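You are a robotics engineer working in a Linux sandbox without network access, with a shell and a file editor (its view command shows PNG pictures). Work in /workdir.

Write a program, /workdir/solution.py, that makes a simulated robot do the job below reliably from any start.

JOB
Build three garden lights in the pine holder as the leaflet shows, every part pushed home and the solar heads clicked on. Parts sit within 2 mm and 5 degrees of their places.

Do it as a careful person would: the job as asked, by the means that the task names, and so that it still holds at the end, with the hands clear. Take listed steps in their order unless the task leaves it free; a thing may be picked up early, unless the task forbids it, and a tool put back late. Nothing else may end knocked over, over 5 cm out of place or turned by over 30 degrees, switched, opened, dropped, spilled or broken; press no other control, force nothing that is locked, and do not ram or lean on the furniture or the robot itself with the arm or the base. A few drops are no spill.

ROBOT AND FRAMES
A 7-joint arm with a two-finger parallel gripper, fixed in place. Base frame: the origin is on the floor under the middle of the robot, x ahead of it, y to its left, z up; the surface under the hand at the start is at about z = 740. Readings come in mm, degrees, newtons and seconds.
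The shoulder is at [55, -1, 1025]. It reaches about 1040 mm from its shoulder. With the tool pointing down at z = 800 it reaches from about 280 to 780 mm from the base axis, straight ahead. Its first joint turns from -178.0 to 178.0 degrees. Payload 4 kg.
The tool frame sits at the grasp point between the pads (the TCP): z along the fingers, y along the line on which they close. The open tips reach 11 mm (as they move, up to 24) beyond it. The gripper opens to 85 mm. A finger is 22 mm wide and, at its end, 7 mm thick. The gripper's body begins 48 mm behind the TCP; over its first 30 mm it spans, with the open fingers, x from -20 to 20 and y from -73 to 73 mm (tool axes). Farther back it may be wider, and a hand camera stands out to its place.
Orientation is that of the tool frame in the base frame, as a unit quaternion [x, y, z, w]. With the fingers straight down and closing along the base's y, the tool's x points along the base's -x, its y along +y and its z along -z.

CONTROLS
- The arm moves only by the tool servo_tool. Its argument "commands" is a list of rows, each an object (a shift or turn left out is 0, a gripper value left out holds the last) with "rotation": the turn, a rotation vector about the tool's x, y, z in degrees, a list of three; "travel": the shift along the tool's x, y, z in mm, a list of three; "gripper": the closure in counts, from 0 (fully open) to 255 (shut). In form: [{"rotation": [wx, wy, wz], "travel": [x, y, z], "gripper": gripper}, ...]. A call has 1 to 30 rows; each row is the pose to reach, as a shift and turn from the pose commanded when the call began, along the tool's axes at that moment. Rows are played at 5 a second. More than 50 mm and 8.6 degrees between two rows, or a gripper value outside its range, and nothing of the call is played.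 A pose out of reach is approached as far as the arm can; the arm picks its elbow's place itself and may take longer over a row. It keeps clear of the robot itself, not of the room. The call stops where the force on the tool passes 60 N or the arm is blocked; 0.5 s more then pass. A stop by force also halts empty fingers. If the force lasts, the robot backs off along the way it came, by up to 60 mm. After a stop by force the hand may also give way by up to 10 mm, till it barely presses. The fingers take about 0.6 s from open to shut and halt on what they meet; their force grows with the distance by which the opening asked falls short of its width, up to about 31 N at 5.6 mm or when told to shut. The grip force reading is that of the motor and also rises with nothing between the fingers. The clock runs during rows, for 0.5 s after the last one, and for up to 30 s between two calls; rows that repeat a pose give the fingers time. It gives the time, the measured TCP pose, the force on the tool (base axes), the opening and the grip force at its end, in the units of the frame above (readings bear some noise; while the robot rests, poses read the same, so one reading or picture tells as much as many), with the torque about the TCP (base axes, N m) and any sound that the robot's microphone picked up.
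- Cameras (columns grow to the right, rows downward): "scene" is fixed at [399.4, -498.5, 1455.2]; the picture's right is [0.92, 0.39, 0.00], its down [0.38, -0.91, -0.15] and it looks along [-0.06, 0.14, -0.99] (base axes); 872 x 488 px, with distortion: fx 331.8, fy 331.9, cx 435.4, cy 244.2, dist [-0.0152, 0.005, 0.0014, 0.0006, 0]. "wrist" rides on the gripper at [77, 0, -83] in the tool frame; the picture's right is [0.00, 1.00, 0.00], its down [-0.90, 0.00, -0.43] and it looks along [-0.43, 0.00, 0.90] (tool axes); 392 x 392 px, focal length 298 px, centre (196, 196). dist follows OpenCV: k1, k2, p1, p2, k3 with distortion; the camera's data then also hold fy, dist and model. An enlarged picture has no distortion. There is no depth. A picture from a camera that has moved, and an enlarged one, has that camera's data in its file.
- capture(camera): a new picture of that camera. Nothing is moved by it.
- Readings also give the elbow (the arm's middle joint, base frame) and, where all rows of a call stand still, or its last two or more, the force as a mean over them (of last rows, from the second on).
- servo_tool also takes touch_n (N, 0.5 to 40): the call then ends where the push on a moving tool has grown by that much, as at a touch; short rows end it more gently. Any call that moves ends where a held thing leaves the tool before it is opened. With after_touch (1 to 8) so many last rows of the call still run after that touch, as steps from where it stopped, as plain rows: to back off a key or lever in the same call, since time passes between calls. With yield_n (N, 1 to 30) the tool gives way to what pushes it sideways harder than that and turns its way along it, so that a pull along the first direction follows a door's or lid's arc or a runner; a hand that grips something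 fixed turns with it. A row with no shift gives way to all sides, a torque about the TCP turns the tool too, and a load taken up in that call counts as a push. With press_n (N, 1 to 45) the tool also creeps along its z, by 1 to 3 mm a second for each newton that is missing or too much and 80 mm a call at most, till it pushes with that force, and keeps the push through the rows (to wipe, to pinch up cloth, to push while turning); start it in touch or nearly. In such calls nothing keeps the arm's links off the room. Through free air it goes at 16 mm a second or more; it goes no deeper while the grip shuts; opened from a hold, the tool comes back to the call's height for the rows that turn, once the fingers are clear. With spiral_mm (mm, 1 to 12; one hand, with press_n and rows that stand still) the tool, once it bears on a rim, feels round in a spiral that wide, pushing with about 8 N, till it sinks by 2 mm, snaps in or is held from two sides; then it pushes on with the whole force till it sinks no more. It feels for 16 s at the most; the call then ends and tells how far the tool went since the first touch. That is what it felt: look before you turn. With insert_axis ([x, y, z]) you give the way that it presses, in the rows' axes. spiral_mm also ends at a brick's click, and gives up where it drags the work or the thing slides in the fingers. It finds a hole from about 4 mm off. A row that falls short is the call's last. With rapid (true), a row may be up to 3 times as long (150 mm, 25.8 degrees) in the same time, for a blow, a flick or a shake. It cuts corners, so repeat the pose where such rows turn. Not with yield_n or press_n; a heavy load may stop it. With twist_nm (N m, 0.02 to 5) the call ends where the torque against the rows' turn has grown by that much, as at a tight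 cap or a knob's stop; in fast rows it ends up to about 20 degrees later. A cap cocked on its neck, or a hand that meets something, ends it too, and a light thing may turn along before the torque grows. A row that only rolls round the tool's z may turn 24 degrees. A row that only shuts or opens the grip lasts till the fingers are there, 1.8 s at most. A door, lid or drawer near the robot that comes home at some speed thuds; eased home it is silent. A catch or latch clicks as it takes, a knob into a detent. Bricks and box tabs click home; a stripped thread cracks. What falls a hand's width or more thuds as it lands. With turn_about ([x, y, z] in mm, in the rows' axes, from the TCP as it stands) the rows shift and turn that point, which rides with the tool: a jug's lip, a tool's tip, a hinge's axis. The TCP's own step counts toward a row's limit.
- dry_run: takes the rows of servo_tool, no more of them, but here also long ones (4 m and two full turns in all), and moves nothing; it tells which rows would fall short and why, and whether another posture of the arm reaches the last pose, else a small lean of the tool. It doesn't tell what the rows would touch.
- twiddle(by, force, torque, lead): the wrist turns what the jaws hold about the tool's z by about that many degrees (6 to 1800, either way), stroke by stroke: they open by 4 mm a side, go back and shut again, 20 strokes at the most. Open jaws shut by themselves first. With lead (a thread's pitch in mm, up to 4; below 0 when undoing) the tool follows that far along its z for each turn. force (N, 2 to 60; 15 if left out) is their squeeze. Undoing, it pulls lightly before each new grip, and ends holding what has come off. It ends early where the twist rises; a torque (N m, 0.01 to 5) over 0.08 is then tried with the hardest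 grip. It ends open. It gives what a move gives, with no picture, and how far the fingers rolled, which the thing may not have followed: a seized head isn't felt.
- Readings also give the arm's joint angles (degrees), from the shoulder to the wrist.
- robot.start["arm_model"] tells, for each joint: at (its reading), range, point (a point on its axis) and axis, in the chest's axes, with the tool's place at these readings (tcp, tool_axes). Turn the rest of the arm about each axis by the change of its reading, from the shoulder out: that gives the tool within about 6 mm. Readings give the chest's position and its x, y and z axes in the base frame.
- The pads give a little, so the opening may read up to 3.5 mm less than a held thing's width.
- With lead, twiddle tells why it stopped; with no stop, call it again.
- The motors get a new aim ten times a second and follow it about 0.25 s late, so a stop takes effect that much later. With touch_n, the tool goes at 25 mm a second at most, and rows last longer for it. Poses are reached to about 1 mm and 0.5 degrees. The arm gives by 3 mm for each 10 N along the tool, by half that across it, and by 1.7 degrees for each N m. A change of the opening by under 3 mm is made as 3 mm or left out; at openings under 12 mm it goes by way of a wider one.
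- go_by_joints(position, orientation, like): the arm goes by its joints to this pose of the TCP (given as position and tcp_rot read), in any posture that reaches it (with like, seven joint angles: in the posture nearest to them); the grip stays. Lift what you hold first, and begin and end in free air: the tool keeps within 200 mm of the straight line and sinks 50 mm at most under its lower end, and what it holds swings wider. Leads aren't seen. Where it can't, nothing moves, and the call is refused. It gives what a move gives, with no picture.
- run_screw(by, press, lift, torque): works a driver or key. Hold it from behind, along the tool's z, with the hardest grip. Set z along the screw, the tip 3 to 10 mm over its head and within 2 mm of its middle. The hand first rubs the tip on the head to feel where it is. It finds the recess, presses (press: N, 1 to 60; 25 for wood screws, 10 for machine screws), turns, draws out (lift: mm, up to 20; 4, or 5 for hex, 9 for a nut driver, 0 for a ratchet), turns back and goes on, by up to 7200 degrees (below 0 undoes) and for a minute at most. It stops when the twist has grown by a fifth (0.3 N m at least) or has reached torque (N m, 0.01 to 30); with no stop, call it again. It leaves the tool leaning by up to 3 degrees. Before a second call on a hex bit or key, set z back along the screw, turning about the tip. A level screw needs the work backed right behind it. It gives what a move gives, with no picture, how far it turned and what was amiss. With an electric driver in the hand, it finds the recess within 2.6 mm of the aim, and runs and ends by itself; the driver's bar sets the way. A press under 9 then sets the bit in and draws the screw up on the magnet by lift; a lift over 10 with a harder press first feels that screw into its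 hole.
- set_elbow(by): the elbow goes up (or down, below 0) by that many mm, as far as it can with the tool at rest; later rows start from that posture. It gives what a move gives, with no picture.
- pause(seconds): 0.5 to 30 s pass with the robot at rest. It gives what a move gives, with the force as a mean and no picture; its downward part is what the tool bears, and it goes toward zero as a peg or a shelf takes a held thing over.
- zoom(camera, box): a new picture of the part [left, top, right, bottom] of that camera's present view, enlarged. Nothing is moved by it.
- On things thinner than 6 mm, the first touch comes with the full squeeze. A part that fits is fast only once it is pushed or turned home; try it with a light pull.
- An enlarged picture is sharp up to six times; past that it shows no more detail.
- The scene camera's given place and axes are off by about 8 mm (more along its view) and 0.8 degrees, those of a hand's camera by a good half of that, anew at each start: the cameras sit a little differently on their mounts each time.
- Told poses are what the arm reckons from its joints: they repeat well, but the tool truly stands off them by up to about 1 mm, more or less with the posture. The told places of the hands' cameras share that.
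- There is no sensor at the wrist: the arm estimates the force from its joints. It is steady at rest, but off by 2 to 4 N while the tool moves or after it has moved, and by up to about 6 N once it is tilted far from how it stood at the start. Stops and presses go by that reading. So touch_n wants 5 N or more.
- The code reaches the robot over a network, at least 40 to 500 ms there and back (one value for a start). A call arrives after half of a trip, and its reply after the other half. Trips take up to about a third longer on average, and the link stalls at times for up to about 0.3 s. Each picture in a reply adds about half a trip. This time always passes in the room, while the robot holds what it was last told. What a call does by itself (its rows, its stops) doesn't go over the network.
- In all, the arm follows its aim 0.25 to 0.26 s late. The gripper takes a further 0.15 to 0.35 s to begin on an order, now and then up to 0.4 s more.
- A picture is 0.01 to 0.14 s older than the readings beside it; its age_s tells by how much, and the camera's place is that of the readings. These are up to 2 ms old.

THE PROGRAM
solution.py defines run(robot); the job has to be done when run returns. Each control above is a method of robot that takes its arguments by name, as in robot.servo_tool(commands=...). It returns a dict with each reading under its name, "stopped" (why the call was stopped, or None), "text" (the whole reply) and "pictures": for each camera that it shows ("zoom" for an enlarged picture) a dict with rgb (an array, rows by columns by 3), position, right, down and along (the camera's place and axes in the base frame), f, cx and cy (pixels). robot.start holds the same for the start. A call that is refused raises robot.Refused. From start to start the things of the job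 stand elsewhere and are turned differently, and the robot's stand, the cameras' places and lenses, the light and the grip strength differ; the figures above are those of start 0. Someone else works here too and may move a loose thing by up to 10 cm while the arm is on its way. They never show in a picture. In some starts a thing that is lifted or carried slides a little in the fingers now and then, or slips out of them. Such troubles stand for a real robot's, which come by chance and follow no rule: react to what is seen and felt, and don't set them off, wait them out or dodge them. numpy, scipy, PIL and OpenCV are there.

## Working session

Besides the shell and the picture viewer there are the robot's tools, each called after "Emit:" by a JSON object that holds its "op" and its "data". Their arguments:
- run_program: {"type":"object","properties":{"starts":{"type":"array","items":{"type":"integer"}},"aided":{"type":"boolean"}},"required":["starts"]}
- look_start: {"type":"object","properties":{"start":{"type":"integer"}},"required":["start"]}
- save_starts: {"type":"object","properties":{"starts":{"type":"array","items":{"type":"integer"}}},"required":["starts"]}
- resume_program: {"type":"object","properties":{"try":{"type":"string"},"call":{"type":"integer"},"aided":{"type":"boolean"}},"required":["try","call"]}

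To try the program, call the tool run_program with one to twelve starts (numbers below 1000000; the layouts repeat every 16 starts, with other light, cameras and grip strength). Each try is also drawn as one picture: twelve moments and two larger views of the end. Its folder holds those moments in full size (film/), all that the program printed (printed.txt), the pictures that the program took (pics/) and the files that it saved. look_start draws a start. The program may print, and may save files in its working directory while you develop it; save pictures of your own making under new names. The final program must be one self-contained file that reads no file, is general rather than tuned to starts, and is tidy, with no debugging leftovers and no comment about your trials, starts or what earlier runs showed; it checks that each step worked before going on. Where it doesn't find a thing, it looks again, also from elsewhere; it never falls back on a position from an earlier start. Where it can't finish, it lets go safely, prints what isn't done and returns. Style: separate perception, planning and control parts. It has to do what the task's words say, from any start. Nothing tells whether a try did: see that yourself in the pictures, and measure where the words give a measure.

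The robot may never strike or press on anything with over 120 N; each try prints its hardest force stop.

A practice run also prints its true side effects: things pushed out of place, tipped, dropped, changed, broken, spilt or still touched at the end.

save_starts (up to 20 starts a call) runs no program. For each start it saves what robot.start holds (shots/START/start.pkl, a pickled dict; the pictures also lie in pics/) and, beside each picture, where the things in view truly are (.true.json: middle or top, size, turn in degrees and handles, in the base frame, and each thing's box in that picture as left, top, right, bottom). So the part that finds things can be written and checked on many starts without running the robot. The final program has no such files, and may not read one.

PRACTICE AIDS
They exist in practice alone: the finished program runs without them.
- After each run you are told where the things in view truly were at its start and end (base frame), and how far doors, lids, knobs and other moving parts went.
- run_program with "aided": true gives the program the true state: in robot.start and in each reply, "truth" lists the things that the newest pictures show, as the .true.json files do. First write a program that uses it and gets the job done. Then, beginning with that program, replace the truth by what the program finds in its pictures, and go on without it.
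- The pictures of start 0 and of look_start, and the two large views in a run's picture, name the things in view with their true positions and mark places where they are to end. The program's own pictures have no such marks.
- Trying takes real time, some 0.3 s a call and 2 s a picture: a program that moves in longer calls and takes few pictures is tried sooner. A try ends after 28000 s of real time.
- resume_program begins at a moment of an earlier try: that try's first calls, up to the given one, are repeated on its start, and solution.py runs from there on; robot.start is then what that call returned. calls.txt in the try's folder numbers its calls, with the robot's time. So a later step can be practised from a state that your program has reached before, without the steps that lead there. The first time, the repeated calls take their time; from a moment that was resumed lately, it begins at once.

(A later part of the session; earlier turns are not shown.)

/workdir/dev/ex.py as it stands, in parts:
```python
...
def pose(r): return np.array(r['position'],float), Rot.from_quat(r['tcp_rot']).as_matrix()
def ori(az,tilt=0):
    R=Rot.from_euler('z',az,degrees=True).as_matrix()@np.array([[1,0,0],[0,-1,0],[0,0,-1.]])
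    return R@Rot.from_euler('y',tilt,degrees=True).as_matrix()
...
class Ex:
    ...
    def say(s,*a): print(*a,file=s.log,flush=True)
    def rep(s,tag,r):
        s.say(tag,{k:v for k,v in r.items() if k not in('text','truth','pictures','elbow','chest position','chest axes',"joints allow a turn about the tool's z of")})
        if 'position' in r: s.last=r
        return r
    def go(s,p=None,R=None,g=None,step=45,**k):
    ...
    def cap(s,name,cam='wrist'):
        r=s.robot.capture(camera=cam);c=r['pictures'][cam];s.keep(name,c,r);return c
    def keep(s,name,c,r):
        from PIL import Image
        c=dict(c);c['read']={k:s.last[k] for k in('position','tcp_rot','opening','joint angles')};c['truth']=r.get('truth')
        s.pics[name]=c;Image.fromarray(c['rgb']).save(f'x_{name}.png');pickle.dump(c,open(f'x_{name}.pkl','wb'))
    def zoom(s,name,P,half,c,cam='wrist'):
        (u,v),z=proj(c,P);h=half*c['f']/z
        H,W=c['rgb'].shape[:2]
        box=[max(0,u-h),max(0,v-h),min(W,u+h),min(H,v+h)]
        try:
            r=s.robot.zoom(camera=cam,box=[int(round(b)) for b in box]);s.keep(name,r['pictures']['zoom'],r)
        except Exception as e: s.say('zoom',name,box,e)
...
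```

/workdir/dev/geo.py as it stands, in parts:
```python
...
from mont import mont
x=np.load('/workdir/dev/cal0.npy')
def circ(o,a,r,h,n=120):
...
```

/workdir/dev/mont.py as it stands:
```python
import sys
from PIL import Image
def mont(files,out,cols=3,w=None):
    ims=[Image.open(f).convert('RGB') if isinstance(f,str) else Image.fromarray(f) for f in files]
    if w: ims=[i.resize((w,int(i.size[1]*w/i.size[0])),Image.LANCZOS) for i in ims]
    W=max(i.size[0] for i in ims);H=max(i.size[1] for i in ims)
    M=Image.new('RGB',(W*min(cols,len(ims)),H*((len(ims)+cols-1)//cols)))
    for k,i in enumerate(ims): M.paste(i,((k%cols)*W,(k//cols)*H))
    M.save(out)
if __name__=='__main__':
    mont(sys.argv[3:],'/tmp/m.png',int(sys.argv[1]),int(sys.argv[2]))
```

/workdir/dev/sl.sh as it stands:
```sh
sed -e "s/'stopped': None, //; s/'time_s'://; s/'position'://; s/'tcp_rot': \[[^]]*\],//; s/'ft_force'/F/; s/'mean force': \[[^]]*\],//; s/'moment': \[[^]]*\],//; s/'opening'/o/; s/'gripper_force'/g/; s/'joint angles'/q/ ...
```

View /tmp/m1.png

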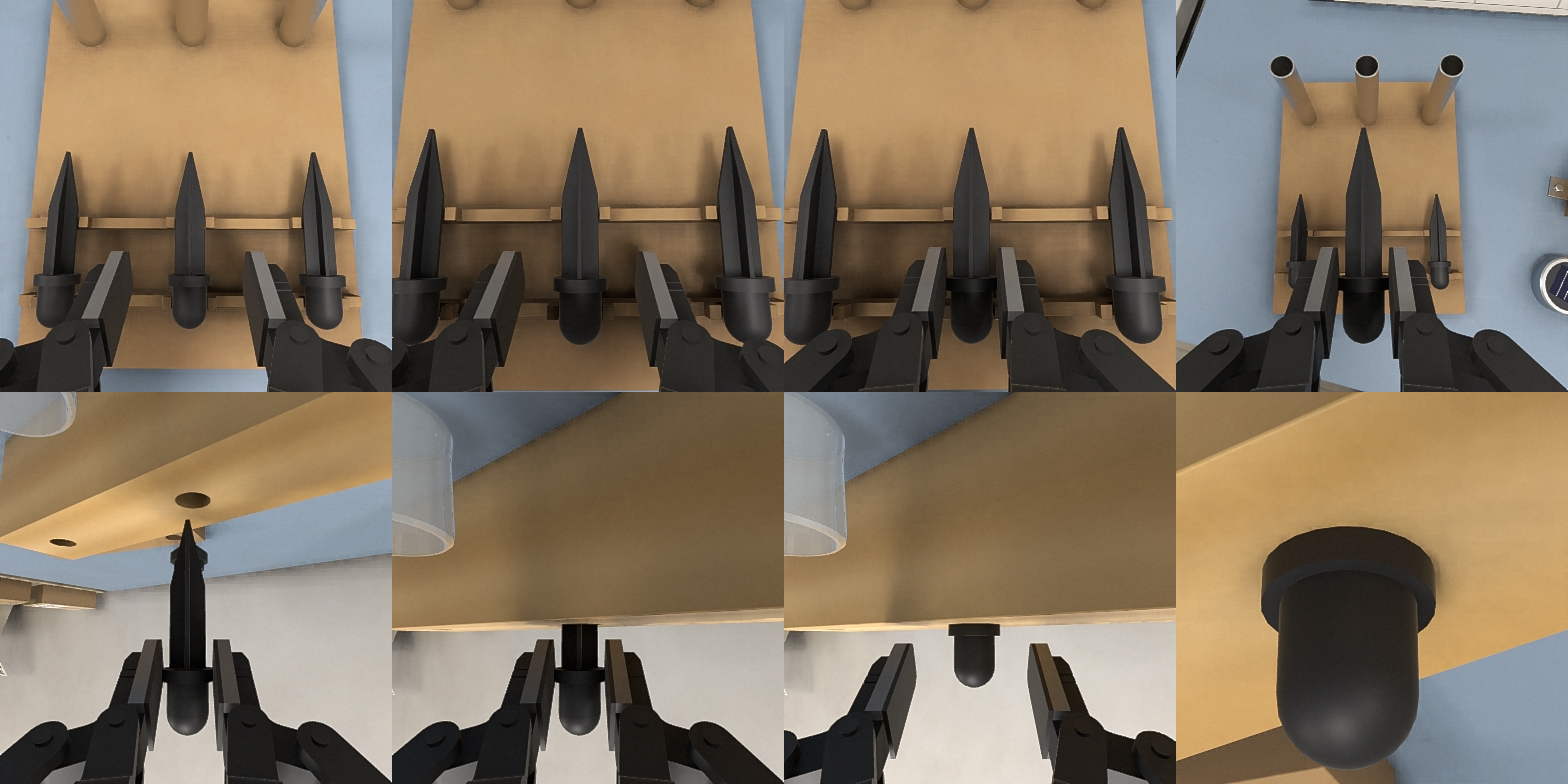

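View /workdir/runs/005_start0/x_s1.png

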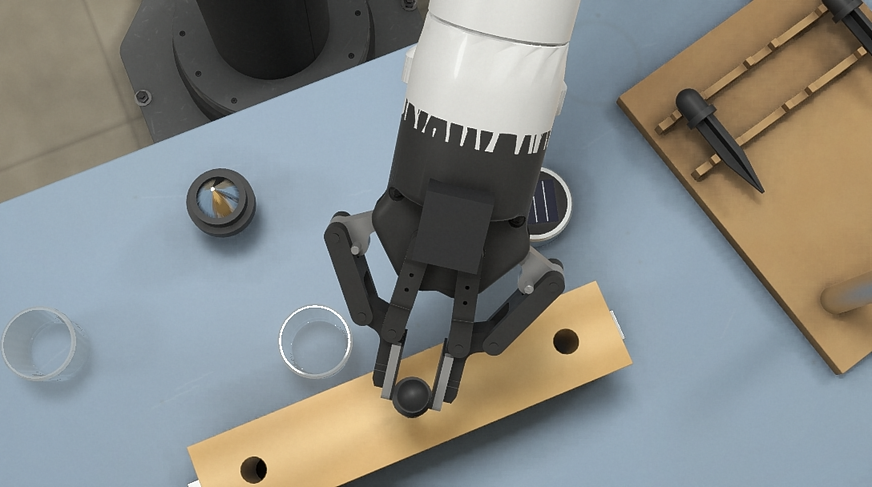

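```bash
cd /workdir; cat > solution.py <<'E'
import sys; sys.path.insert(0,'/workdir/dev')
from ex import *
def run(robot):
    e=Ex(robot)
    def J(p,R,like):
        try: return e.rep('joints',robot.go_by_joints(position=list(map(float,p)),orientation=list(Rot.from_matrix(R).as_quat()),like=like))
        except robot.Refused as x: e.say('refused',x)
    def P(t=.5): return e.rep('pause',robot.pause(seconds=t))
    def T(name,xy=(393,-463)):
        r=robot.capture(camera='scene')
        L=[t for t in r['truth'] if np.hypot(t['centre'][0]-xy[0],t['centre'][1]-xy[1])<40]
        e.say('TRUTH',[(t['name'][:9],t['centre'],t['tilt'],t['foot_top_z']) for t in L])
        L=[t for t in L if t['name']==name]
        return np.array(L[0]['centre']) if L else None
    R=ori(-45)
    J([600,-270,1000],R,[-27,45,0,50,0,85,18])
    under=None
    for k,(name,xy,gz,bz,tz,g) in enumerate([('steel stem',(648,-270),848,752,842,110),('reflector base',(213,-381),790,740,920,30),('ribbed lens',(139,-522),785,740,951,30),('solar head',(419,-289),762,740,986,0)]):
        e.say('=====',name)
        e.go([*xy,1000],R,g=g);e.go([*xy,gz+50],R);P();e.go([*xy,gz],R,step=15);e.go(g=255);T(name,xy)
        e.go([*xy,1030],R)
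        z=tz+gz-bz
        p=np.array([392,-463,z+35.])
        e.go(p,R);P()
        c=T(name);u=T(under) if under else None
        if u is None:u=np.array([393,-463,0])
        p=pose(e.last)[0]+u-c;p[2]=z+5
        e.go(p,R);P();T(name);e.cap(f'b{k}0')
        p=pose(e.last)[0]
        e.go(p-[0,0,35],step=3,touch_n=6);P();T(name)
        for f in (10,18,26,36):
            e.rep(f'press{f}',robot.servo_tool(commands=[dict(travel=[0,0,0])]*6,press_n=f));T(name)
        e.cap(f'b{k}1')
        e.rep(f'press2',robot.servo_tool(commands=[dict(travel=[0,0,0])]*6,press_n=2))
        e.go(g=g);P();T(name)
        e.go(pose(e.last)[0]+[0,0,70]);e.cap(f'b{k}2');T(name)
        under=name
E
```

```text
(no output)
```

Emit:
{"op": "resume_program", "data": {"try": "005_start0", "call": 55, "aided": true}}

```text
start 0: the program ran to its end; ended at 225 s after 136 calls; force stops 0; side effects: none; picture: runs/006_start0/film.png
truly, at the start (base frame, mm): ground spike middle [599.0, -77.0, 773.0], turned -121.0 degrees; steel stem middle [720.0, -149.0, 802.0], turned -121.0 degrees; reflector base middle [213.0, -381.0, 777.0], turned 116.0 degrees; ribbed lens middle [137.0, -705.0, 762.0], turned 10.0 degrees; ground spike middle [563.0, -137.0, 773.0], turned -121.0 degrees; steel stem middle [684.0, -209.0, 802.0], turned -121.0 degrees; reflector base middle [70.0, -815.0, 777.0], turned -115.0 degrees; ribbed lens middle [314.0, -446.0, 762.0], turned -133.0 degrees; ground spike middle [527.0, -197.0, 773.0], turned -121.0 degrees; steel stem middle [648.0, -270.0, 802.0], turned -121.0 degrees; reflector base middle [425.0, -699.0, 777.0], turned 94.0 degrees; ribbed lens middle [139.0, -522.0, 762.0], turned 150.0 degrees; solar head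 middle [419.0, -289.0, 750.0], turned -151.0 degrees; solar head middle [-57.0, -720.0, 750.0], turned -79.0 degrees; solar head middle [65.0, -609.0, 750.0], turned 93.0 degrees
truly, at the end (base frame, mm): reflector base middle [392.0, -463.0, 935.0], turned 117.0 degrees; ribbed lens middle [137.0, -705.0, 762.0], turned 10.0 degrees; ground spike middle [392.0, -462.0, 794.0], turned 17.0 degrees; reflector base middle [70.0, -815.0, 777.0], turned -115.0 degrees; ribbed lens middle [314.0, -446.0, 762.0], turned -133.0 degrees; steel stem middle [392.0, -462.0, 870.0], turned -119.0 degrees; reflector base middle [425.0, -699.0, 777.0], turned 94.0 degrees; ribbed lens middle [393.0, -463.0, 964.0], turned 151.0 degrees; solar head middle [393.0, -464.0, 990.0], turned -146.0 degrees; solar head middle [-57.0, -720.0, 750.0], turned -79.0 degrees; solar head middle [65.0, -609.0, 750.0], turned 93.0 degrees; dish block middle [330.0, -711.0, 751.0], turned -149.0 degrees
```

```bash
cd /workdir/runs/006_start0; bash ../../dev/sl.sh log.txt | sed 's/q: \[[^]]*\]//; s/(.ground sp. \[39[123] -46[23] 794[^)]*)//; s/\.0\([] ]\)/\1/g' | sed "s/('ground sp[^)]*)//" | cut -c1-250; python3 ../../dev/mont.py 4 330 x_b?0.png x_b?1.png x_b?2.png
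```

```text
joints  85.3  [600 -270.1 999.7]  F: [1.1 2 0.8]  o: 48.4 g: 0.1 
===== steel stem
go  86.3  [647.8 -270.7 999.7]  F: [-0.8 0.1 0.6]  o: 48.4 g: 0 
go  87.6  [648.5 -269.3 899.1]  F: [0.7 -0.2 0.8]  o: 48.4 g: 0 
pause  88.8  [648.3 -269.4 898.9]  F: [0.3 -1 0.5]   o: 48.4 g: 0 
go  90.3  [647.7 -269.6 847.3]  F: [-0.5 1.6 1.1]  o: 48.4 g: 0.1 
go  91.8  [647.6 -269.7 847.8]  F: [-0.2 1.6 0.8]   o: 20.8 g: 30.5 
TRUTH [('steel ste' [648 -270 802] 0 [752 852])]
go  93.7  [647.9 -270.9 1030]  F: [-0.3 0.6 0.5]  o: 20.8 g: 30.9 
go  96  [393 -463.2 972.2]  F: [-0.3 1.2 -0.4]  o: 20.8 g: 30.8 
pause  97.2  [393 -463.2 972.6]  F: [-0.4 -0.1 -0.4]   o: 20.8 g: 30.6 
TRUTH [ ('steel ste' [393 -463 927] 0 [877 977])]
go  98.3  [393.4 -463.5 943.7]  F: [-0.3 0.7 -0.5]  o: 20.8 g: 30.2 
pause  99.5  [393.2 -463.6 943]  F: [-1.2 1.3 0]   o: 20.8 g: 30.5 
TRUTH [ ('steel ste' [393 -463 897] 0 [847 948])]
go 'stopped': "stopped in row 8: the force on the tool changed by as much as was asked; the commanded pose now lies on the row's line as far along as the tool got"  102.4  [392.9 -463.9 925.8]  F: [-2.6 1.4 3]  o: 20.8 g: 31.1  'stopped in row 8': "t
pause  103.5  [392.9 -463.9 925.8]  F: [-2.6 1.5 2.7]   o: 20.8 g: 30.9 
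TRUTH [ ('steel ste' [393 -464 880] 0 [830 930])]
press10  105.7  [393 -464.2 924.9]  F: [-3.4 2.8 9.8]   o: 20.8 g: 30.8 
TRUTH [ ('steel ste' [393 -464 879] 0 [829 929])]
press18  107.9  [393.5 -464.2 918.8]  F: [-1.7 1.3 12]   o: 20.8 g: 31 
TRUTH [ ('steel ste' [393 -464 873] 0 [823 923])]
press26  110  [394.7 -465.5 915.1]  F: [-1.4 3.2 26]   o: 20.8 g: 31 
TRUTH [ ('steel ste' [394 -465 870] 2 [820 920])]
press36  112.2  [396 -467.1 899.7]  F: [-0.9 2.7 28.4]   o: 20.3 g: 31.2 
TRUTH [ ('steel ste' [394 -465 870] 2 [819 920])]
press2  114.7  [394.5 -465.1 900.3]  F: [0.3 -0.1 2.2]   o: 20.3 g: 30.7 
go  116  [393.7 -463 900.3]  F: [0.2 0.7 1]   o: 48.9 g: 0 
pause  117.2  [393.7 -463 900.2]  F: [0.2 0.7 1]   o: 48.9 g: 0.1 
TRUTH [ ('steel ste' [393 -463 870] 1 [820 920])]
go  118.5  [393.4 -463.4 970.6]  F: [-0.7 1 0.3]  o: 48.9 g: 0.2 
TRUTH [ ('steel ste' [393 -463 870] 1 [820 920])]
===== reflector base
go  120.8  [212.8 -381.4 1000.5]  F: [-0.9 1.3 0.7]  o: 75.7 g: 0.1 
go  122.3  [212.4 -380.7 839.2]  F: [0.1 0.1 0]  o: 75.7 g: 0 
pause  123.5  [212.6 -380.9 840]  F: [0.2 0.5 -0.2]   o: 75.7 g: 0.1 
go  125  [212.8 -381.2 789]  F: [-3.4 0.6 1.4]  o: 75.7 g: 0 
go  127  [212.9 -381.2 789.5]  F: [-3.4 0.5 1.5]   o: 48.1 g: 30.4 
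TRUTH [('reflector' [213 -381 777] 0 [740 814])]
go  129.1  [213.2 -380.6 1030.1]  F: [-1.8 0.9 0.4]  o: 48.1 g: 30.7 
go  130.9  [392.7 -463.8 1004.1]  F: [-1.1 1.7 0.1]  o: 48.1 g: 30.6 
pause  132.1  [392.3 -463.8 1004.2]  F: [-1 1.7 -0.1]   o: 48.1 g: 30.7 
TRUTH [('reflector' [392 -463 991] 0 [955 1028])  ('steel ste' [393 -463 870] 1 [820 920])]
TRUTH [('reflector' [392 -463 991] 0 [955 1028])  ('steel ste' [393 -463 870] 1 [820 920])]
go  133.6  [392.9 -463.3 975.9]  F: [0.6 -0.4 1.7]  o: 48.1 g: 30.5 
pause  134.7  [392.7 -462.9 975.4]  F: [0.2 -0.7 0.6]   o: 48.1 g: 31.3 
TRUTH [('reflector' [392 -463 963] 0 [926 1000])  ('steel ste' [393 -463 870] 1 [820 920])]
go 'stopped': "stopped in row 9: the force on the tool changed by as much as was asked; the commanded pose now lies on the row's line as far along as the tool got"  137.9  [393.3 -463.6 957.4]  F: [-2.6 0.8 1.8]  o: 48.1 g: 30.8  'stopped in row 9': 
pause  139.1  [393.2 -463.7 957.5]  F: [-2.6 0.7 1.6]   o: 48.1 g: 31.5 
TRUTH [('reflector' [393 -463 945] 0 [908 982])  ('steel ste' [393 -463 870] 0 [820 920])]
press10  141.2  [393.6 -464.5 956.9]  F: [-2.6 0 8.7]   o: 48.1 g: 30.8 
TRUTH [('reflector' [393 -464 944] 0 [907 981])  ('steel ste' [393 -464 870] 1 [820 920])]
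press18  143.4  [393.8 -464.8 950.3]  F: [0.3 3.4 16.5]   o: 48.1 g: 30.8 
TRUTH [('reflector' [394 -464 938] 0 [901 975])  ('steel ste' [393 -464 870] 1 [820 920])]
press26  145.5  [394.6 -465.5 947.3]  F: [0.1 3.9 23.3]   o: 48.1 g: 30.7 
TRUTH [('reflector' [394 -465 935] 1 [898 972])  ('steel ste' [394 -464 870] 1 [819 920])]
press36  147.7  [395.5 -467.1 938.8]  F: [-0.9 2.4 29.7]   o: 47.6 g: 31.1 
TRUTH [('reflector' [395 -467 935] 2 [897 973])  ('steel ste' [394 -465 870] 2 [819 920])]
press2  150.2  [393.1 -464 939]  F: [2.1 -0.6 2.9]   o: 47.6 g: 30 
go  151.5  [392.9 -463.3 938.4]  F: [-1.7 0.8 0.7]   o: 75.1 g: 0.2 
pause  152.7  [393 -463.3 938.6]  F: [-1.7 0.8 0.5]   o: 75.1 g: 0.2 
TRUTH [('reflector' [393 -463 935] 1 [898 973])  ('steel ste' [392 -463 870] 0 [820 920])]
go  154  [393.1 -463 1009]  F: [0.5 3 -2]  o: 75.1 g: 0.1 
TRUTH [('reflector' [393 -463 935] 1 [898 973])  ('steel ste' [392 -463 870] 0 [820 920])]
===== ribbed lens
go  156.6  [139 -521.9 1000.4]  F: [0.8 1.7 0.6]  o: 75.1 g: 0 
go  158.1  [138.5 -523.4 834.6]  F: [0.3 1.5 0.1]  o: 75.1 g: 0 
pause  159.2  [137.9 -522.9 834.6]  F: [-0.7 0.7 -0.1]   o: 75.1 g: 0.2 
go  160.7  [138.7 -522.1 784.8]  F: [-1.5 0.6 1.5]  o: 75.1 g: 0.1 
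go  162.7  [138.9 -522 785.2]  F: [1.2 0.4 2.4]   o: 49.9 g: 30.6 
TRUTH [('ribbed le' [139 -522 763] 0 [740 785])]
go  165.2  [138.7 -522.7 1029.9]  F: [-0.4 1.6 1]  o: 49.9 g: 30.8 
go  167.1  [392.2 -462.7 1030.8]  F: [-1.1 2.9 0.4]  o: 49.9 g: 30.9 
pause  168.2  [391.6 -462.3 1031]  F: [-0.1 2.5 -0.4]   o: 49.9 g: 31 
TRUTH [('reflector' [393 -463 935] 1 [898 973])  ('steel ste' [392 -463 870] 0 [820 920]) ('ribbed le' [391 -462 1008] 0 [986 1031])]
TRUTH [('reflector' [393 -463 935] 1 [898 973])  ('steel ste' [392 -463 870] 0 [820 920]) ('ribbed le' [391 -462 1008] 0 [986 1031])]
go  169.8  [393.6 -462.7 1001.3]  F: [0.1 1.8 0.2]  o: 49.9 g: 30.9 
pause  171  [393.4 -462.8 1001.2]  F: [0.1 1.8 0.4]   o: 49.9 g: 30.5 
TRUTH [('reflector' [393 -463 935] 1 [898 973])  ('steel ste' [392 -463 870] 0 [820 920]) ('ribbed le' [394 -463 979] 0 [956 1001])]
go 'stopped': "stopped in row 6: the force on the tool changed by as much as was asked; the commanded pose now lies on the row's line as far along as the tool got"  173.5  [393.7 -463.3 991.5]  F: [-0.1 0.3 2.3]  o: 49.9 g: 30.6  'stopped in row 6': 
pause  174.7  [393.7 -463.4 991.5]  F: [-0.1 0.3 2]   o: 49.9 g: 30.4 
TRUTH [('reflector' [393 -463 935] 1 [898 973])  ('steel ste' [393 -463 870] 0 [820 920]) ('ribbed le' [393 -463 969] 0 [946 991])]
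press10  176.9  [393.6 -463.9 991.3]  F: [-0.6 0.9 9.5]   o: 49.9 g: 31 
TRUTH [('reflector' [394 -464 935] 1 [898 972])  ('steel ste' [393 -463 870] 1 [820 920]) ('ribbed le' [394 -464 968] 0 [946 991])]
press18  179  [393.8 -464.5 990.1]  F: [-0.5 2.7 16.5]   o: 49.9 g: 30.8 
TRUTH [('reflector' [394 -464 935] 1 [898 972])  ('steel ste' [393 -464 870] 1 [820 920]) ('ribbed le' [394 -465 967] 1 [944 990])]
press26  181.2  [394.6 -465.5 985.3]  F: [-1.1 3.3 23.7]   o: 49.9 g: 30.3 
TRUTH [('reflector' [394 -465 935] 1 [898 972])  ('steel ste' [393 -464 870] 1 [820 920]) ('ribbed le' [394 -465 963] 1 [940 986])]
press36  183.3  [394.9 -465.2 966.4]  F: [-0.5 2.9 24.5]   o: 50.7 g: 28.8 
TRUTH [('reflector' [394 -464 935] 1 [898 972])  ('steel ste' [393 -464 870] 1 [820 920]) ('ribbed le' [394 -465 963] 1 [940 986])]
press2  185.9  [394.4 -463.2 967]  F: [-1.1 -1 2.3]   o: 50.4 g: 28.2 
go  187.1  [394.4 -463.2 966.9]  F: [-1.2 -0.8 2.2]   o: 75.1 g: 0.1 
pause  188.3  [394.4 -463.2 967]  F: [-1.2 -0.8 2.2]   o: 75.1 g: 0.1 
TRUTH [('reflector' [393 -463 936] 1 [898 973])  ('steel ste' [392 -463 870] 0 [820 920]) ('ribbed le' [393 -463 964] 1 [941 987])]
go  189.7  [393.5 -463.6 1036.6]  F: [1.3 2.6 -0.3]  o: 75.1 g: 0.1 
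TRUTH [('reflector' [393 -463 936] 1 [898 973])  ('steel ste' [392 -463 870] 0 [820 920]) ('ribbed le' [393 -463 964] 1 [941 987])]
===== solar head
go  192.1  [418.9 -287.7 1000.3]  F: [-1.5 -0.5 1.3]  o: 85.3 g: 0.1 
go  193.7  [419.8 -288.5 811.6]  F: [-0.8 1.4 0.8]  o: 85.3 g: 0 
pause  194.9  [419.8 -288.5 812]  F: [-1.6 1.6 1]   o: 85.3 g: 0 
go  196.4  [418.1 -289 761.3]  F: [-0.5 2.4 1.6]  o: 85.3 g: 0 
go  198.4  [418.2 -288.9 761.6]  F: [-0.6 2.3 1.1]   o: 58 g: 30.4 
TRUTH [('solar hea' [418 -289 750] 0 [740 760])]
go  200.5  [419.6 -288.5 1030.9]  F: [-1 0.2 -0.8]  o: 58 g: 30.8 
go  202  [392.3 -463.6 1042.1]  F: [-0.4 2 -1.3]  o: 58 g: 30.9 
pause  203.2  [391.8 -463.6 1041.6]  F: [-0.8 2.4 0.4]   o: 58 g: 31 
TRUTH [('reflector' [393 -463 936] 1 [898 973])  ('steel ste' [392 -463 870] 0 [820 920]) ('ribbed le' [393 -463 964] 1 [941 987]) ('solar hea' [392 -463 1030] 0 [1020 1040])]
TRUTH [('reflector' [393 -463 936] 1 [898 973])  ('steel ste' [392 -463 870] 0 [820 920]) ('ribbed le' [393 -463 964] 1 [941 987]) ('solar hea' [392 -463 1030] 0 [1020 1040])]
go  204.6  [392.7 -463.7 1013.3]  F: [-1.8 1.8 0.3]  o: 57.7 g: 29.9 
pause  205.8  [392.5 -463.5 1013.1]  F: [-1.3 1.3 0.3]   o: 57.7 g: 29.2 
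TRUTH [('reflector' [393 -463 936] 1 [898 973])  ('steel ste' [392 -463 870] 0 [820 920]) ('ribbed le' [393 -463 964] 1 [941 987]) ('solar hea' [393 -463 1001] 0 [991 1011])]
go 'stopped': "stopped in row 6: the force on the tool changed by as much as was asked; the commanded pose now lies on the row's line as far along as the tool got"  208.4  [392.7 -463.5 1003]  F: [-1.4 -0.2 1.5]  o: 57.7 g: 29.3  'stopped in row 6': 
pause  209.6  [392.6 -463.5 1003.1]  F: [-1.4 -0.2 1]   o: 57.7 g: 29.8 
TRUTH [('reflector' [393 -463 935] 0 [898 972])  ('steel ste' [393 -463 870] 0 [820 920]) ('ribbed le' [393 -463 963] 0 [941 986]) ('solar hea' [393 -463 991] 0 [981 1001])]
press10  211.7  [393.5 -464.3 1002.9]  F: [-1.8 1.3 10]   o: 57.7 g: 29.3 
TRUTH [('reflector' [393 -464 935] 0 [898 972])  ('steel ste' [393 -463 870] 1 [820 920]) ('ribbed le' [393 -464 963] 0 [941 986]) ('solar hea' [393 -464 991] 0 [981 1001])]
press18  213.9  [393.8 -464.4 1002.5]  F: [-1.6 1.3 16.7]   o: 57.7 g: 29.6 
TRUTH [('reflector' [393 -464 935] 1 [898 972])  ('steel ste' [393 -463 870] 1 [820 920]) ('ribbed le' [393 -464 963] 1 [940 986]) ('solar hea' [394 -465 991] 0 [980 1001])]
press26  216.1  [394.2 -465.8 999.2]  F: [-1.4 0.9 23.4]   o: 57.7 g: 30.1  'heard': 'snap'
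TRUTH [('reflector' [394 -465 935] 1 [898 972])  ('steel ste' [393 -464 870] 1 [820 920]) ('ribbed le' [394 -465 963] 1 [940 987]) ('solar hea' [394 -466 990] 1 [979 1000])]
press36  218.2  [394.1 -465.9 975.4]  F: [0.5 1.8 22.4]   o: 56.7 g: 28.2 
TRUTH [('reflector' [394 -465 935] 1 [898 972])  ('steel ste' [393 -464 870] 1 [820 920]) ('ribbed le' [394 -466 963] 1 [940 987]) ('solar hea' [394 -466 990] 1 [979 1000])]
press2  220.7  [393.1 -463.7 975.8]  F: [1.4 1.3 1.8]   o: 56.7 g: 27.3 
go  222.2  [393.1 -463.7 975.8]  F: [1.3 1.5 1.4]   o: 85.3 g: 0.1 
pause  223.4  [393.1 -463.7 975.8]  F: [1.3 1.5 1.3]   o: 85.3 g: 0 
TRUTH [('reflector' [392 -463 935] 1 [898 972])  ('steel ste' [392 -462 870] 0 [820 920]) ('ribbed le' [393 -463 964] 1 [941 987]) ('solar hea' [393 -464 990] 1 [980 1001])]
go  224.8  [392.3 -464 1046]  F: [1.1 1.3 0.2]  o: 85.3 g: 0.2 
TRUTH [('reflector' [392 -463 935] 1 [898 972])  ('steel ste' [392 -462 870] 0 [820 920]) ('ribbed le' [393 -463 964] 1 [941 987]) ('solar hea' [393 -464 990] 1 [980 1001])]
```

View /tmp/m.png

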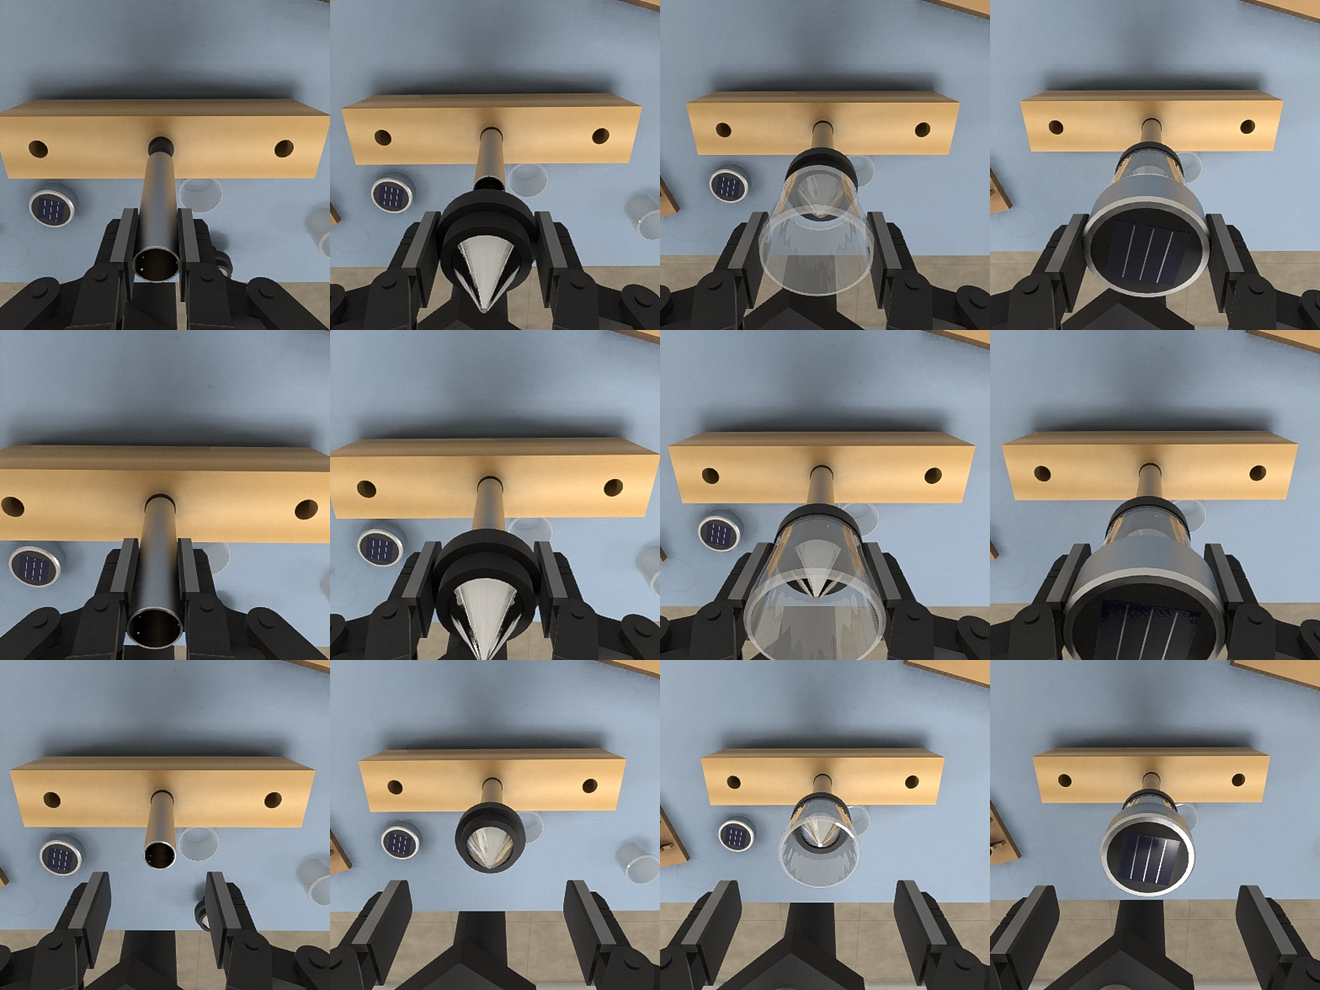

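```bash
cd /workdir
cat > solution.py <<'E'
import sys; sys.path.insert(0,'/workdir/dev')
from ex import *
def run(robot):
    e=Ex(robot)
    def P(t=.5): return e.rep('pause',robot.pause(seconds=t))
    def T(xy=(393,-463)):
        r=robot.capture(camera='scene')
        L=[t for t in r['truth'] if np.hypot(t['centre'][0]-xy[0],t['centre'][1]-xy[1])<40]
        e.say('TRUTH',[(t['name'][:4],t['centre'],t['tilt']) for t in L])
    R=ori(-45)
    e.go(g=128)
    for i,d in enumerate(([0,0,0],[0,.5,0],[0,.5,0],[0,.5,0],[0,.5,0],[0,-.5,0],[0,-.5,0],[0,-.5,0],[0,.5,4],[0,.5,4],[0,-.5,4],[0,-.5,4])):
        e.rep(f'step{d}',robot.servo_tool(commands=[dict(travel=d)]*3));r=robot.zoom(camera='wrist',box=[160,130,230,200]);e.keep(f'st{i}',r['pictures']['zoom'],r)
    e.go([392,-463.5,1010],R,step=3,touch_n=6);T()
    for f in (10,20,30,42,2):
        e.rep(f'press{f}',robot.servo_tool(commands=[dict(travel=[0,0,0])]*6,press_n=f));T()
    e.go([392,-463.5,1080],R);T()
    e.go([300,-363.5,1100],ori(60))
    e.rep('elbow',robot.set_elbow(by=300))
    e.go([300,-363.5,1100],ori(-160))
    e.rep('elbow',robot.set_elbow(by=300))
    for k,az in enumerate((-110,-82,-54,-26,2)):
        a=np.radians(az)
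        e.go([60+560*np.cos(a),560*np.sin(a),1170],ori(az,28));e.cap(f'sv{k}')
    r=robot.zoom(camera='scene',box=[540,355,600,400]);e.keep('leaf',r['pictures']['zoom'],r)
    e.say([t for t in r['truth'] if 'dish' in t['name']])
    e.rep('j',robot.go_by_joints(position=[450,-330,1100],orientation=list(Rot.from_matrix(ori(-40)).as_quat()),like=[-40.2,27,0,61,0,92,0]))
E
```

```text
(no output)
```

Emit:
{"op": "resume_program", "data": {"try": "006_start0", "call": 191, "aided": true}}

```text
start 0: the program ran to its end; ended at 286 s after 55 calls; force stops 0; side effects: none; picture: runs/007_start0/film.png
truly, at the start (base frame, mm): ground spike middle [599.0, -77.0, 773.0], turned -121.0 degrees; steel stem middle [720.0, -149.0, 802.0], turned -121.0 degrees; reflector base middle [213.0, -381.0, 777.0], turned 116.0 degrees; ribbed lens middle [137.0, -705.0, 762.0], turned 10.0 degrees; ground spike middle [563.0, -137.0, 773.0], turned -121.0 degrees; steel stem middle [684.0, -209.0, 802.0], turned -121.0 degrees; reflector base middle [70.0, -815.0, 777.0], turned -115.0 degrees; ribbed lens middle [314.0, -446.0, 762.0], turned -133.0 degrees; ground spike middle [527.0, -197.0, 773.0], turned -121.0 degrees; steel stem middle [648.0, -270.0, 802.0], turned -121.0 degrees; reflector base middle [425.0, -699.0, 777.0], turned 94.0 degrees; ribbed lens middle [139.0, -522.0, 762.0], turned 150.0 degrees; solar head middle [419.0, -289.0, 750.0], turned -151.0 degrees; solar head middle [-57.0, -720.0, 750.0], turned -79.0 degrees; solar head middle [65.0, -609.0, 750.0], turned 93.0 degrees
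truly, at the end (base frame, mm): ground spike middle [599.0, -77.0, 773.0], turned -121.0 degrees; steel stem middle [720.0, -149.0, 802.0], turned -121.0 degrees; reflector base middle [392.0, -464.0, 935.0], turned 120.0 degrees; ribbed lens middle [137.0, -705.0, 762.0], turned 10.0 degrees; ground spike middle [392.0, -464.0, 794.0], turned 18.0 degrees; steel stem middle [684.0, -209.0, 802.0], turned -121.0 degrees; reflector base middle [70.0, -815.0, 777.0], turned -115.0 degrees; ribbed lens middle [314.0, -446.0, 762.0], turned -133.0 degrees; ground spike middle [527.0, -197.0, 773.0], turned -121.0 degrees; steel stem middle [392.0, -464.0, 870.0], turned -117.0 degrees; reflector base middle [425.0, -699.0, 777.0], turned 94.0 degrees; ribbed lens middle [392.0, -464.0, 963.0], turned 154.0 degrees; solar head middle [392.0, -464.0, 990.0], turned -146.0 degrees; solar head middle [-57.0, -720.0, 750.0], turned -79.0 degrees; solar head middle [65.0, -609.0, 750.0], turned 93.0 degrees; parts board middle [611.0, -166.0, 756.0], turned -121.0 degrees
```

```bash
cd /workdir/runs/007_start0; bash ../../dev/sl.sh log.txt | sed 's/"stopped in[^"]*"//; s/o: .*q:/q/; s/\.0\([] ]\)/\1/g' | cut -c1-190; python3 -c "
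import cv2,numpy as np,pickle
L=[pickle.load(open(f'x_st{i}.pkl','rb')) for i in range(12)]
g=[c['rgb'].mean(2) for c in L];w=cv2.createHanningWindow((392,392),cv2.CV_64F)
for i in range(1,8):print(np.round(np.array(cv2.phaseCorrelate(g[0].copy(),g[i].copy(),w)[0])*200/L[0]['f'],2),L[i]['position'])
"; python3 ../../dev/mont.py 3 450 x_sv?.png x_leaf.png
```

```text
go  226.7  [392.9 -463.8 1046.4]  F: [0 1 1]   q [-44.2 37.9 23.2 54.1 -14 90 17.7]
step[0 0 0]  228  [392.9 -463.8 1046.5]  F: [0 1 1]   q [-44.2 37.9 23.2 54.1 -14 90 17.7]
step[0 0.5 0]  229.7  [392.9 -463.8 1046.5]  F: [0 1 1]   q [-44.2 37.9 23.2 54.1 -14 90 17.7]
step[0 0.5 0]  231.3  [392.2 -464.3 1046.3]  F: [0.3 1.4 1.1]   q [-44.3 37.8 23.2 54.1 -14 90 17.8]
step[0 0.5 0]  232.9  [392.4 -465.2 1046.6]  F: [-1.2 2.5 0.6]   q [-44.3 38 23.2 53.8 -14 90.2 17.8]
step[0 0.5 0]  234.5  [391.4 -465.3 1046.8]  F: [-0.5 1.4 0.2]   q [-44.4 37.9 23.2 53.9 -14 90.1 17.9]
step[0 -0.5 0]  236.2  [391.4 -465.4 1046.7]  F: [-0.5 1.4 0.2]   q [-44.4 37.9 23.2 53.9 -14 90.1 17.9]
step[0 -0.5 0]  237.8  [392.4 -465.1 1046.5]  F: [0.6 0.9 -0.4]   q [-44.3 38 23.2 53.8 -14 90.2 17.8]
step[0 -0.5 0]  239.5  [392.4 -465 1046.6]  F: [0.6 0.9 -0.4]   q [-44.3 38 23.2 53.8 -14 90.2 17.8]
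step[0 0.5 4]  241.1  [392.1 -464.5 1042]  F: [-0.6 1.5 2]   q [-44.2 37.9 23.1 54.8 -14 89.3 17.9]
step[0 0.5 4]  242.8  [392 -464.5 1038]  F: [-0.2 0.6 1.8]   q [-44.1 37.9 23.1 55.5 -13.9 88.6 18]
step[0 -0.5 4]  244.4  [392.1 -464.6 1034.1]  F: [-1.3 1.4 0.7]   q [-44.1 38 23.1 56.2 -13.9 87.9 18.1]
step[0 -0.5 4]  246.1  [393.1 -464.2 1030.4]  F: [-1.3 0.6 1.2]   q [-43.9 38.1 23 56.7 -14 87.3 18]
go 'stopped':   248.2  [392.4 -463.9 1022]  F: [1.3 1.3 1.6]  q [-44.1 38.5 22.9 57.4 -14.1 86.6 18.2] 'stopped in row 5': "the force on the tool changed by as much as was asked; the command
TRUTH [('refl' [392 -463 935] 0) ('grou' [392 -463 794] 0) ('stee' [392 -463 870] 0) ('ribb' [392 -463 963] 0) ('sola' [392 -463 990] 0)]
press10  250.4  [392.6 -464.2 1021.9]  F: [0.7 2.8 9.4]   q [-44.1 38.4 22.8 57.7 -14.1 86.2 18.2]
TRUTH [('refl' [392 -463 935] 0) ('grou' [392 -463 794] 0) ('stee' [392 -463 870] 0) ('ribb' [393 -464 963] 0) ('sola' [393 -464 990] 0)]
press20  253.2  [393.7 -463.9 1021.2]  F: [0.2 4.2 19.7]   q [-44.1 38.3 22.7 58 -14.2 85.8 18.2]
TRUTH [('refl' [392 -464 935] 1) ('grou' [392 -463 794] 1) ('stee' [392 -464 870] 1) ('ribb' [392 -465 963] 1) ('sola' [392 -465 990] 0)]
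press30  256.1  [392.4 -465.3 1020.7]  F: [-2.2 2.5 27.7]   q [-43.8 38.2 22.8 58.3 -13.7 85.3 18.2]
TRUTH [('refl' [390 -467 935] 2) ('grou' [393 -463 795] 1) ('stee' [392 -465 870] 2) ('ribb' [390 -467 963] 2) ('sola' [389 -468 990] 2)]
press42  258.7  [392.2 -466.2 1020.4]  F: [-1.3 4.6 41.3]   q [-43.8 38 22.8 58.7 -13.7 84.7 18.4]
TRUTH [('refl' [390 -468 935] 3) ('grou' [393 -463 795] 2) ('stee' [391 -465 870] 2) ('ribb' [389 -469 963] 3) ('sola' [388 -470 990] 3)]
press2 'stopped': 'stopped in row 6: the held thing left the tool; the commanded pose is now the measured one'  261  [393.3 -463.8 1022.5]  F: [-0.3 1.7 1]   q [-44.1 38.1 22.5 58 -14 85.9 1
TRUTH [('refl' [391 -465 935] 1) ('grou' [393 -463 795] 1) ('stee' [392 -464 870] 1) ('ribb' [390 -466 964] 1) ('sola' [390 -466 990] 1)]
go  262.4  [391.6 -463.7 1079.5]  F: [-1.3 -0.6 -1.9]  q [-45.3 38.2 22.7 47.2 -13.6 96.6 17]
TRUTH [('refl' [392 -464 935] 0) ('grou' [392 -464 794] 0) ('stee' [392 -464 870] 0) ('ribb' [392 -464 963] 0) ('sola' [392 -464 990] 0)]
go  266.1  [300 -362.9 1099.9]  F: [-0.1 1.1 -0.1]  q [-55.6 16.5 1.7 76.9 -0.7 86.3 117.4]
elbow  267.1  [300.3 -363.1 1099.9]  F: [-0.3 1.3 -0.3]  q [-55.6 16.6 1.7 76.7 -0.7 86.5 117.2] 'out of reach approached as far as the arm can': 'row 1'
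go  271.2  [299.7 -363.3 1099.2]  F: [-1.8 1.8 0.1]  q [-93.7 57.1 -113.6 75.4 60.2 117.4 175.4] 'out of reach approached as far as the arm can': 'row 15 (row 15: joint 6 7 at its end (1 is 
elbow  272.2  [300 -362.8 1099.4]  F: [-1.5 1.5 0.6]  q [-93.6 57 -113.5 75.3 60.1 117.4 175.4] 'out of reach approached as far as the arm can': 'row 1'
go  273.1  [298.9 -362.4 1099.4]  F: [0.3 2.1 -0.4]  q [-93.8 56.9 -113.6 75.6 60 117.4 175.3] 'out of reach approached as far as the arm can': 'row 1 (row 1: joint 6 7 at its end (1 is at t
go  274.3  [298.7 -362.4 1098.3]  F: [0.8 2.3 0]  q [-93.8 57.1 -113.6 75.7 60.1 117.4 175.7] 'out of reach approached as far as the arm can': 'row 1 (row 1: joint 6 7 at its end (1 is at th
go  275.5  [298.6 -361.2 1098.4]  F: [0.3 1.1 1.2]  q [-94.1 57 -113.9 76.5 60.1 116.9 175.3] 'out of reach approached as far as the arm can': 'row 1 (row 1: joint 6 7 at its end (1 is at th
go  276.9  [300.2 -359.3 1097.9]  F: [-0.4 1.7 1.6]  q [-94.1 56.9 -114.1 77.1 60.3 116.7 175.7] 'out of reach approached as far as the arm can': 'row 1 (row 1: joint 6 7 at its end (1 is at
go  282.3  [621.2 19 1169.1]  F: [0.3 -0.3 -1.5]  q [-27.4 19 -43.7 72.6 19.2 66.3 -13.2]
[]
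j  286.1  [449.8 -330.8 1100]  F: [-0.8 0.7 0.9]  q [-40.3 28.1 0.4 59.4 -0.3 92.8 0.7]
[-0.    0.01] [ 446.1 -518.  1129.4]
[-0.97 -0.38] [ 445.  -518.3 1129.5]
[-1.32  0.55] [ 445.3 -519.3 1129.2]
[-2.29  0.13] [ 444.4 -519.5 1129.7]
[-2.27  0.15] [ 444.5 -519.5 1129.5]
[-1.33  0.54] [ 445.4 -519.2 1129.3]
[-1.34  0.52] [ 445.4 -519.2 1129.5]
```

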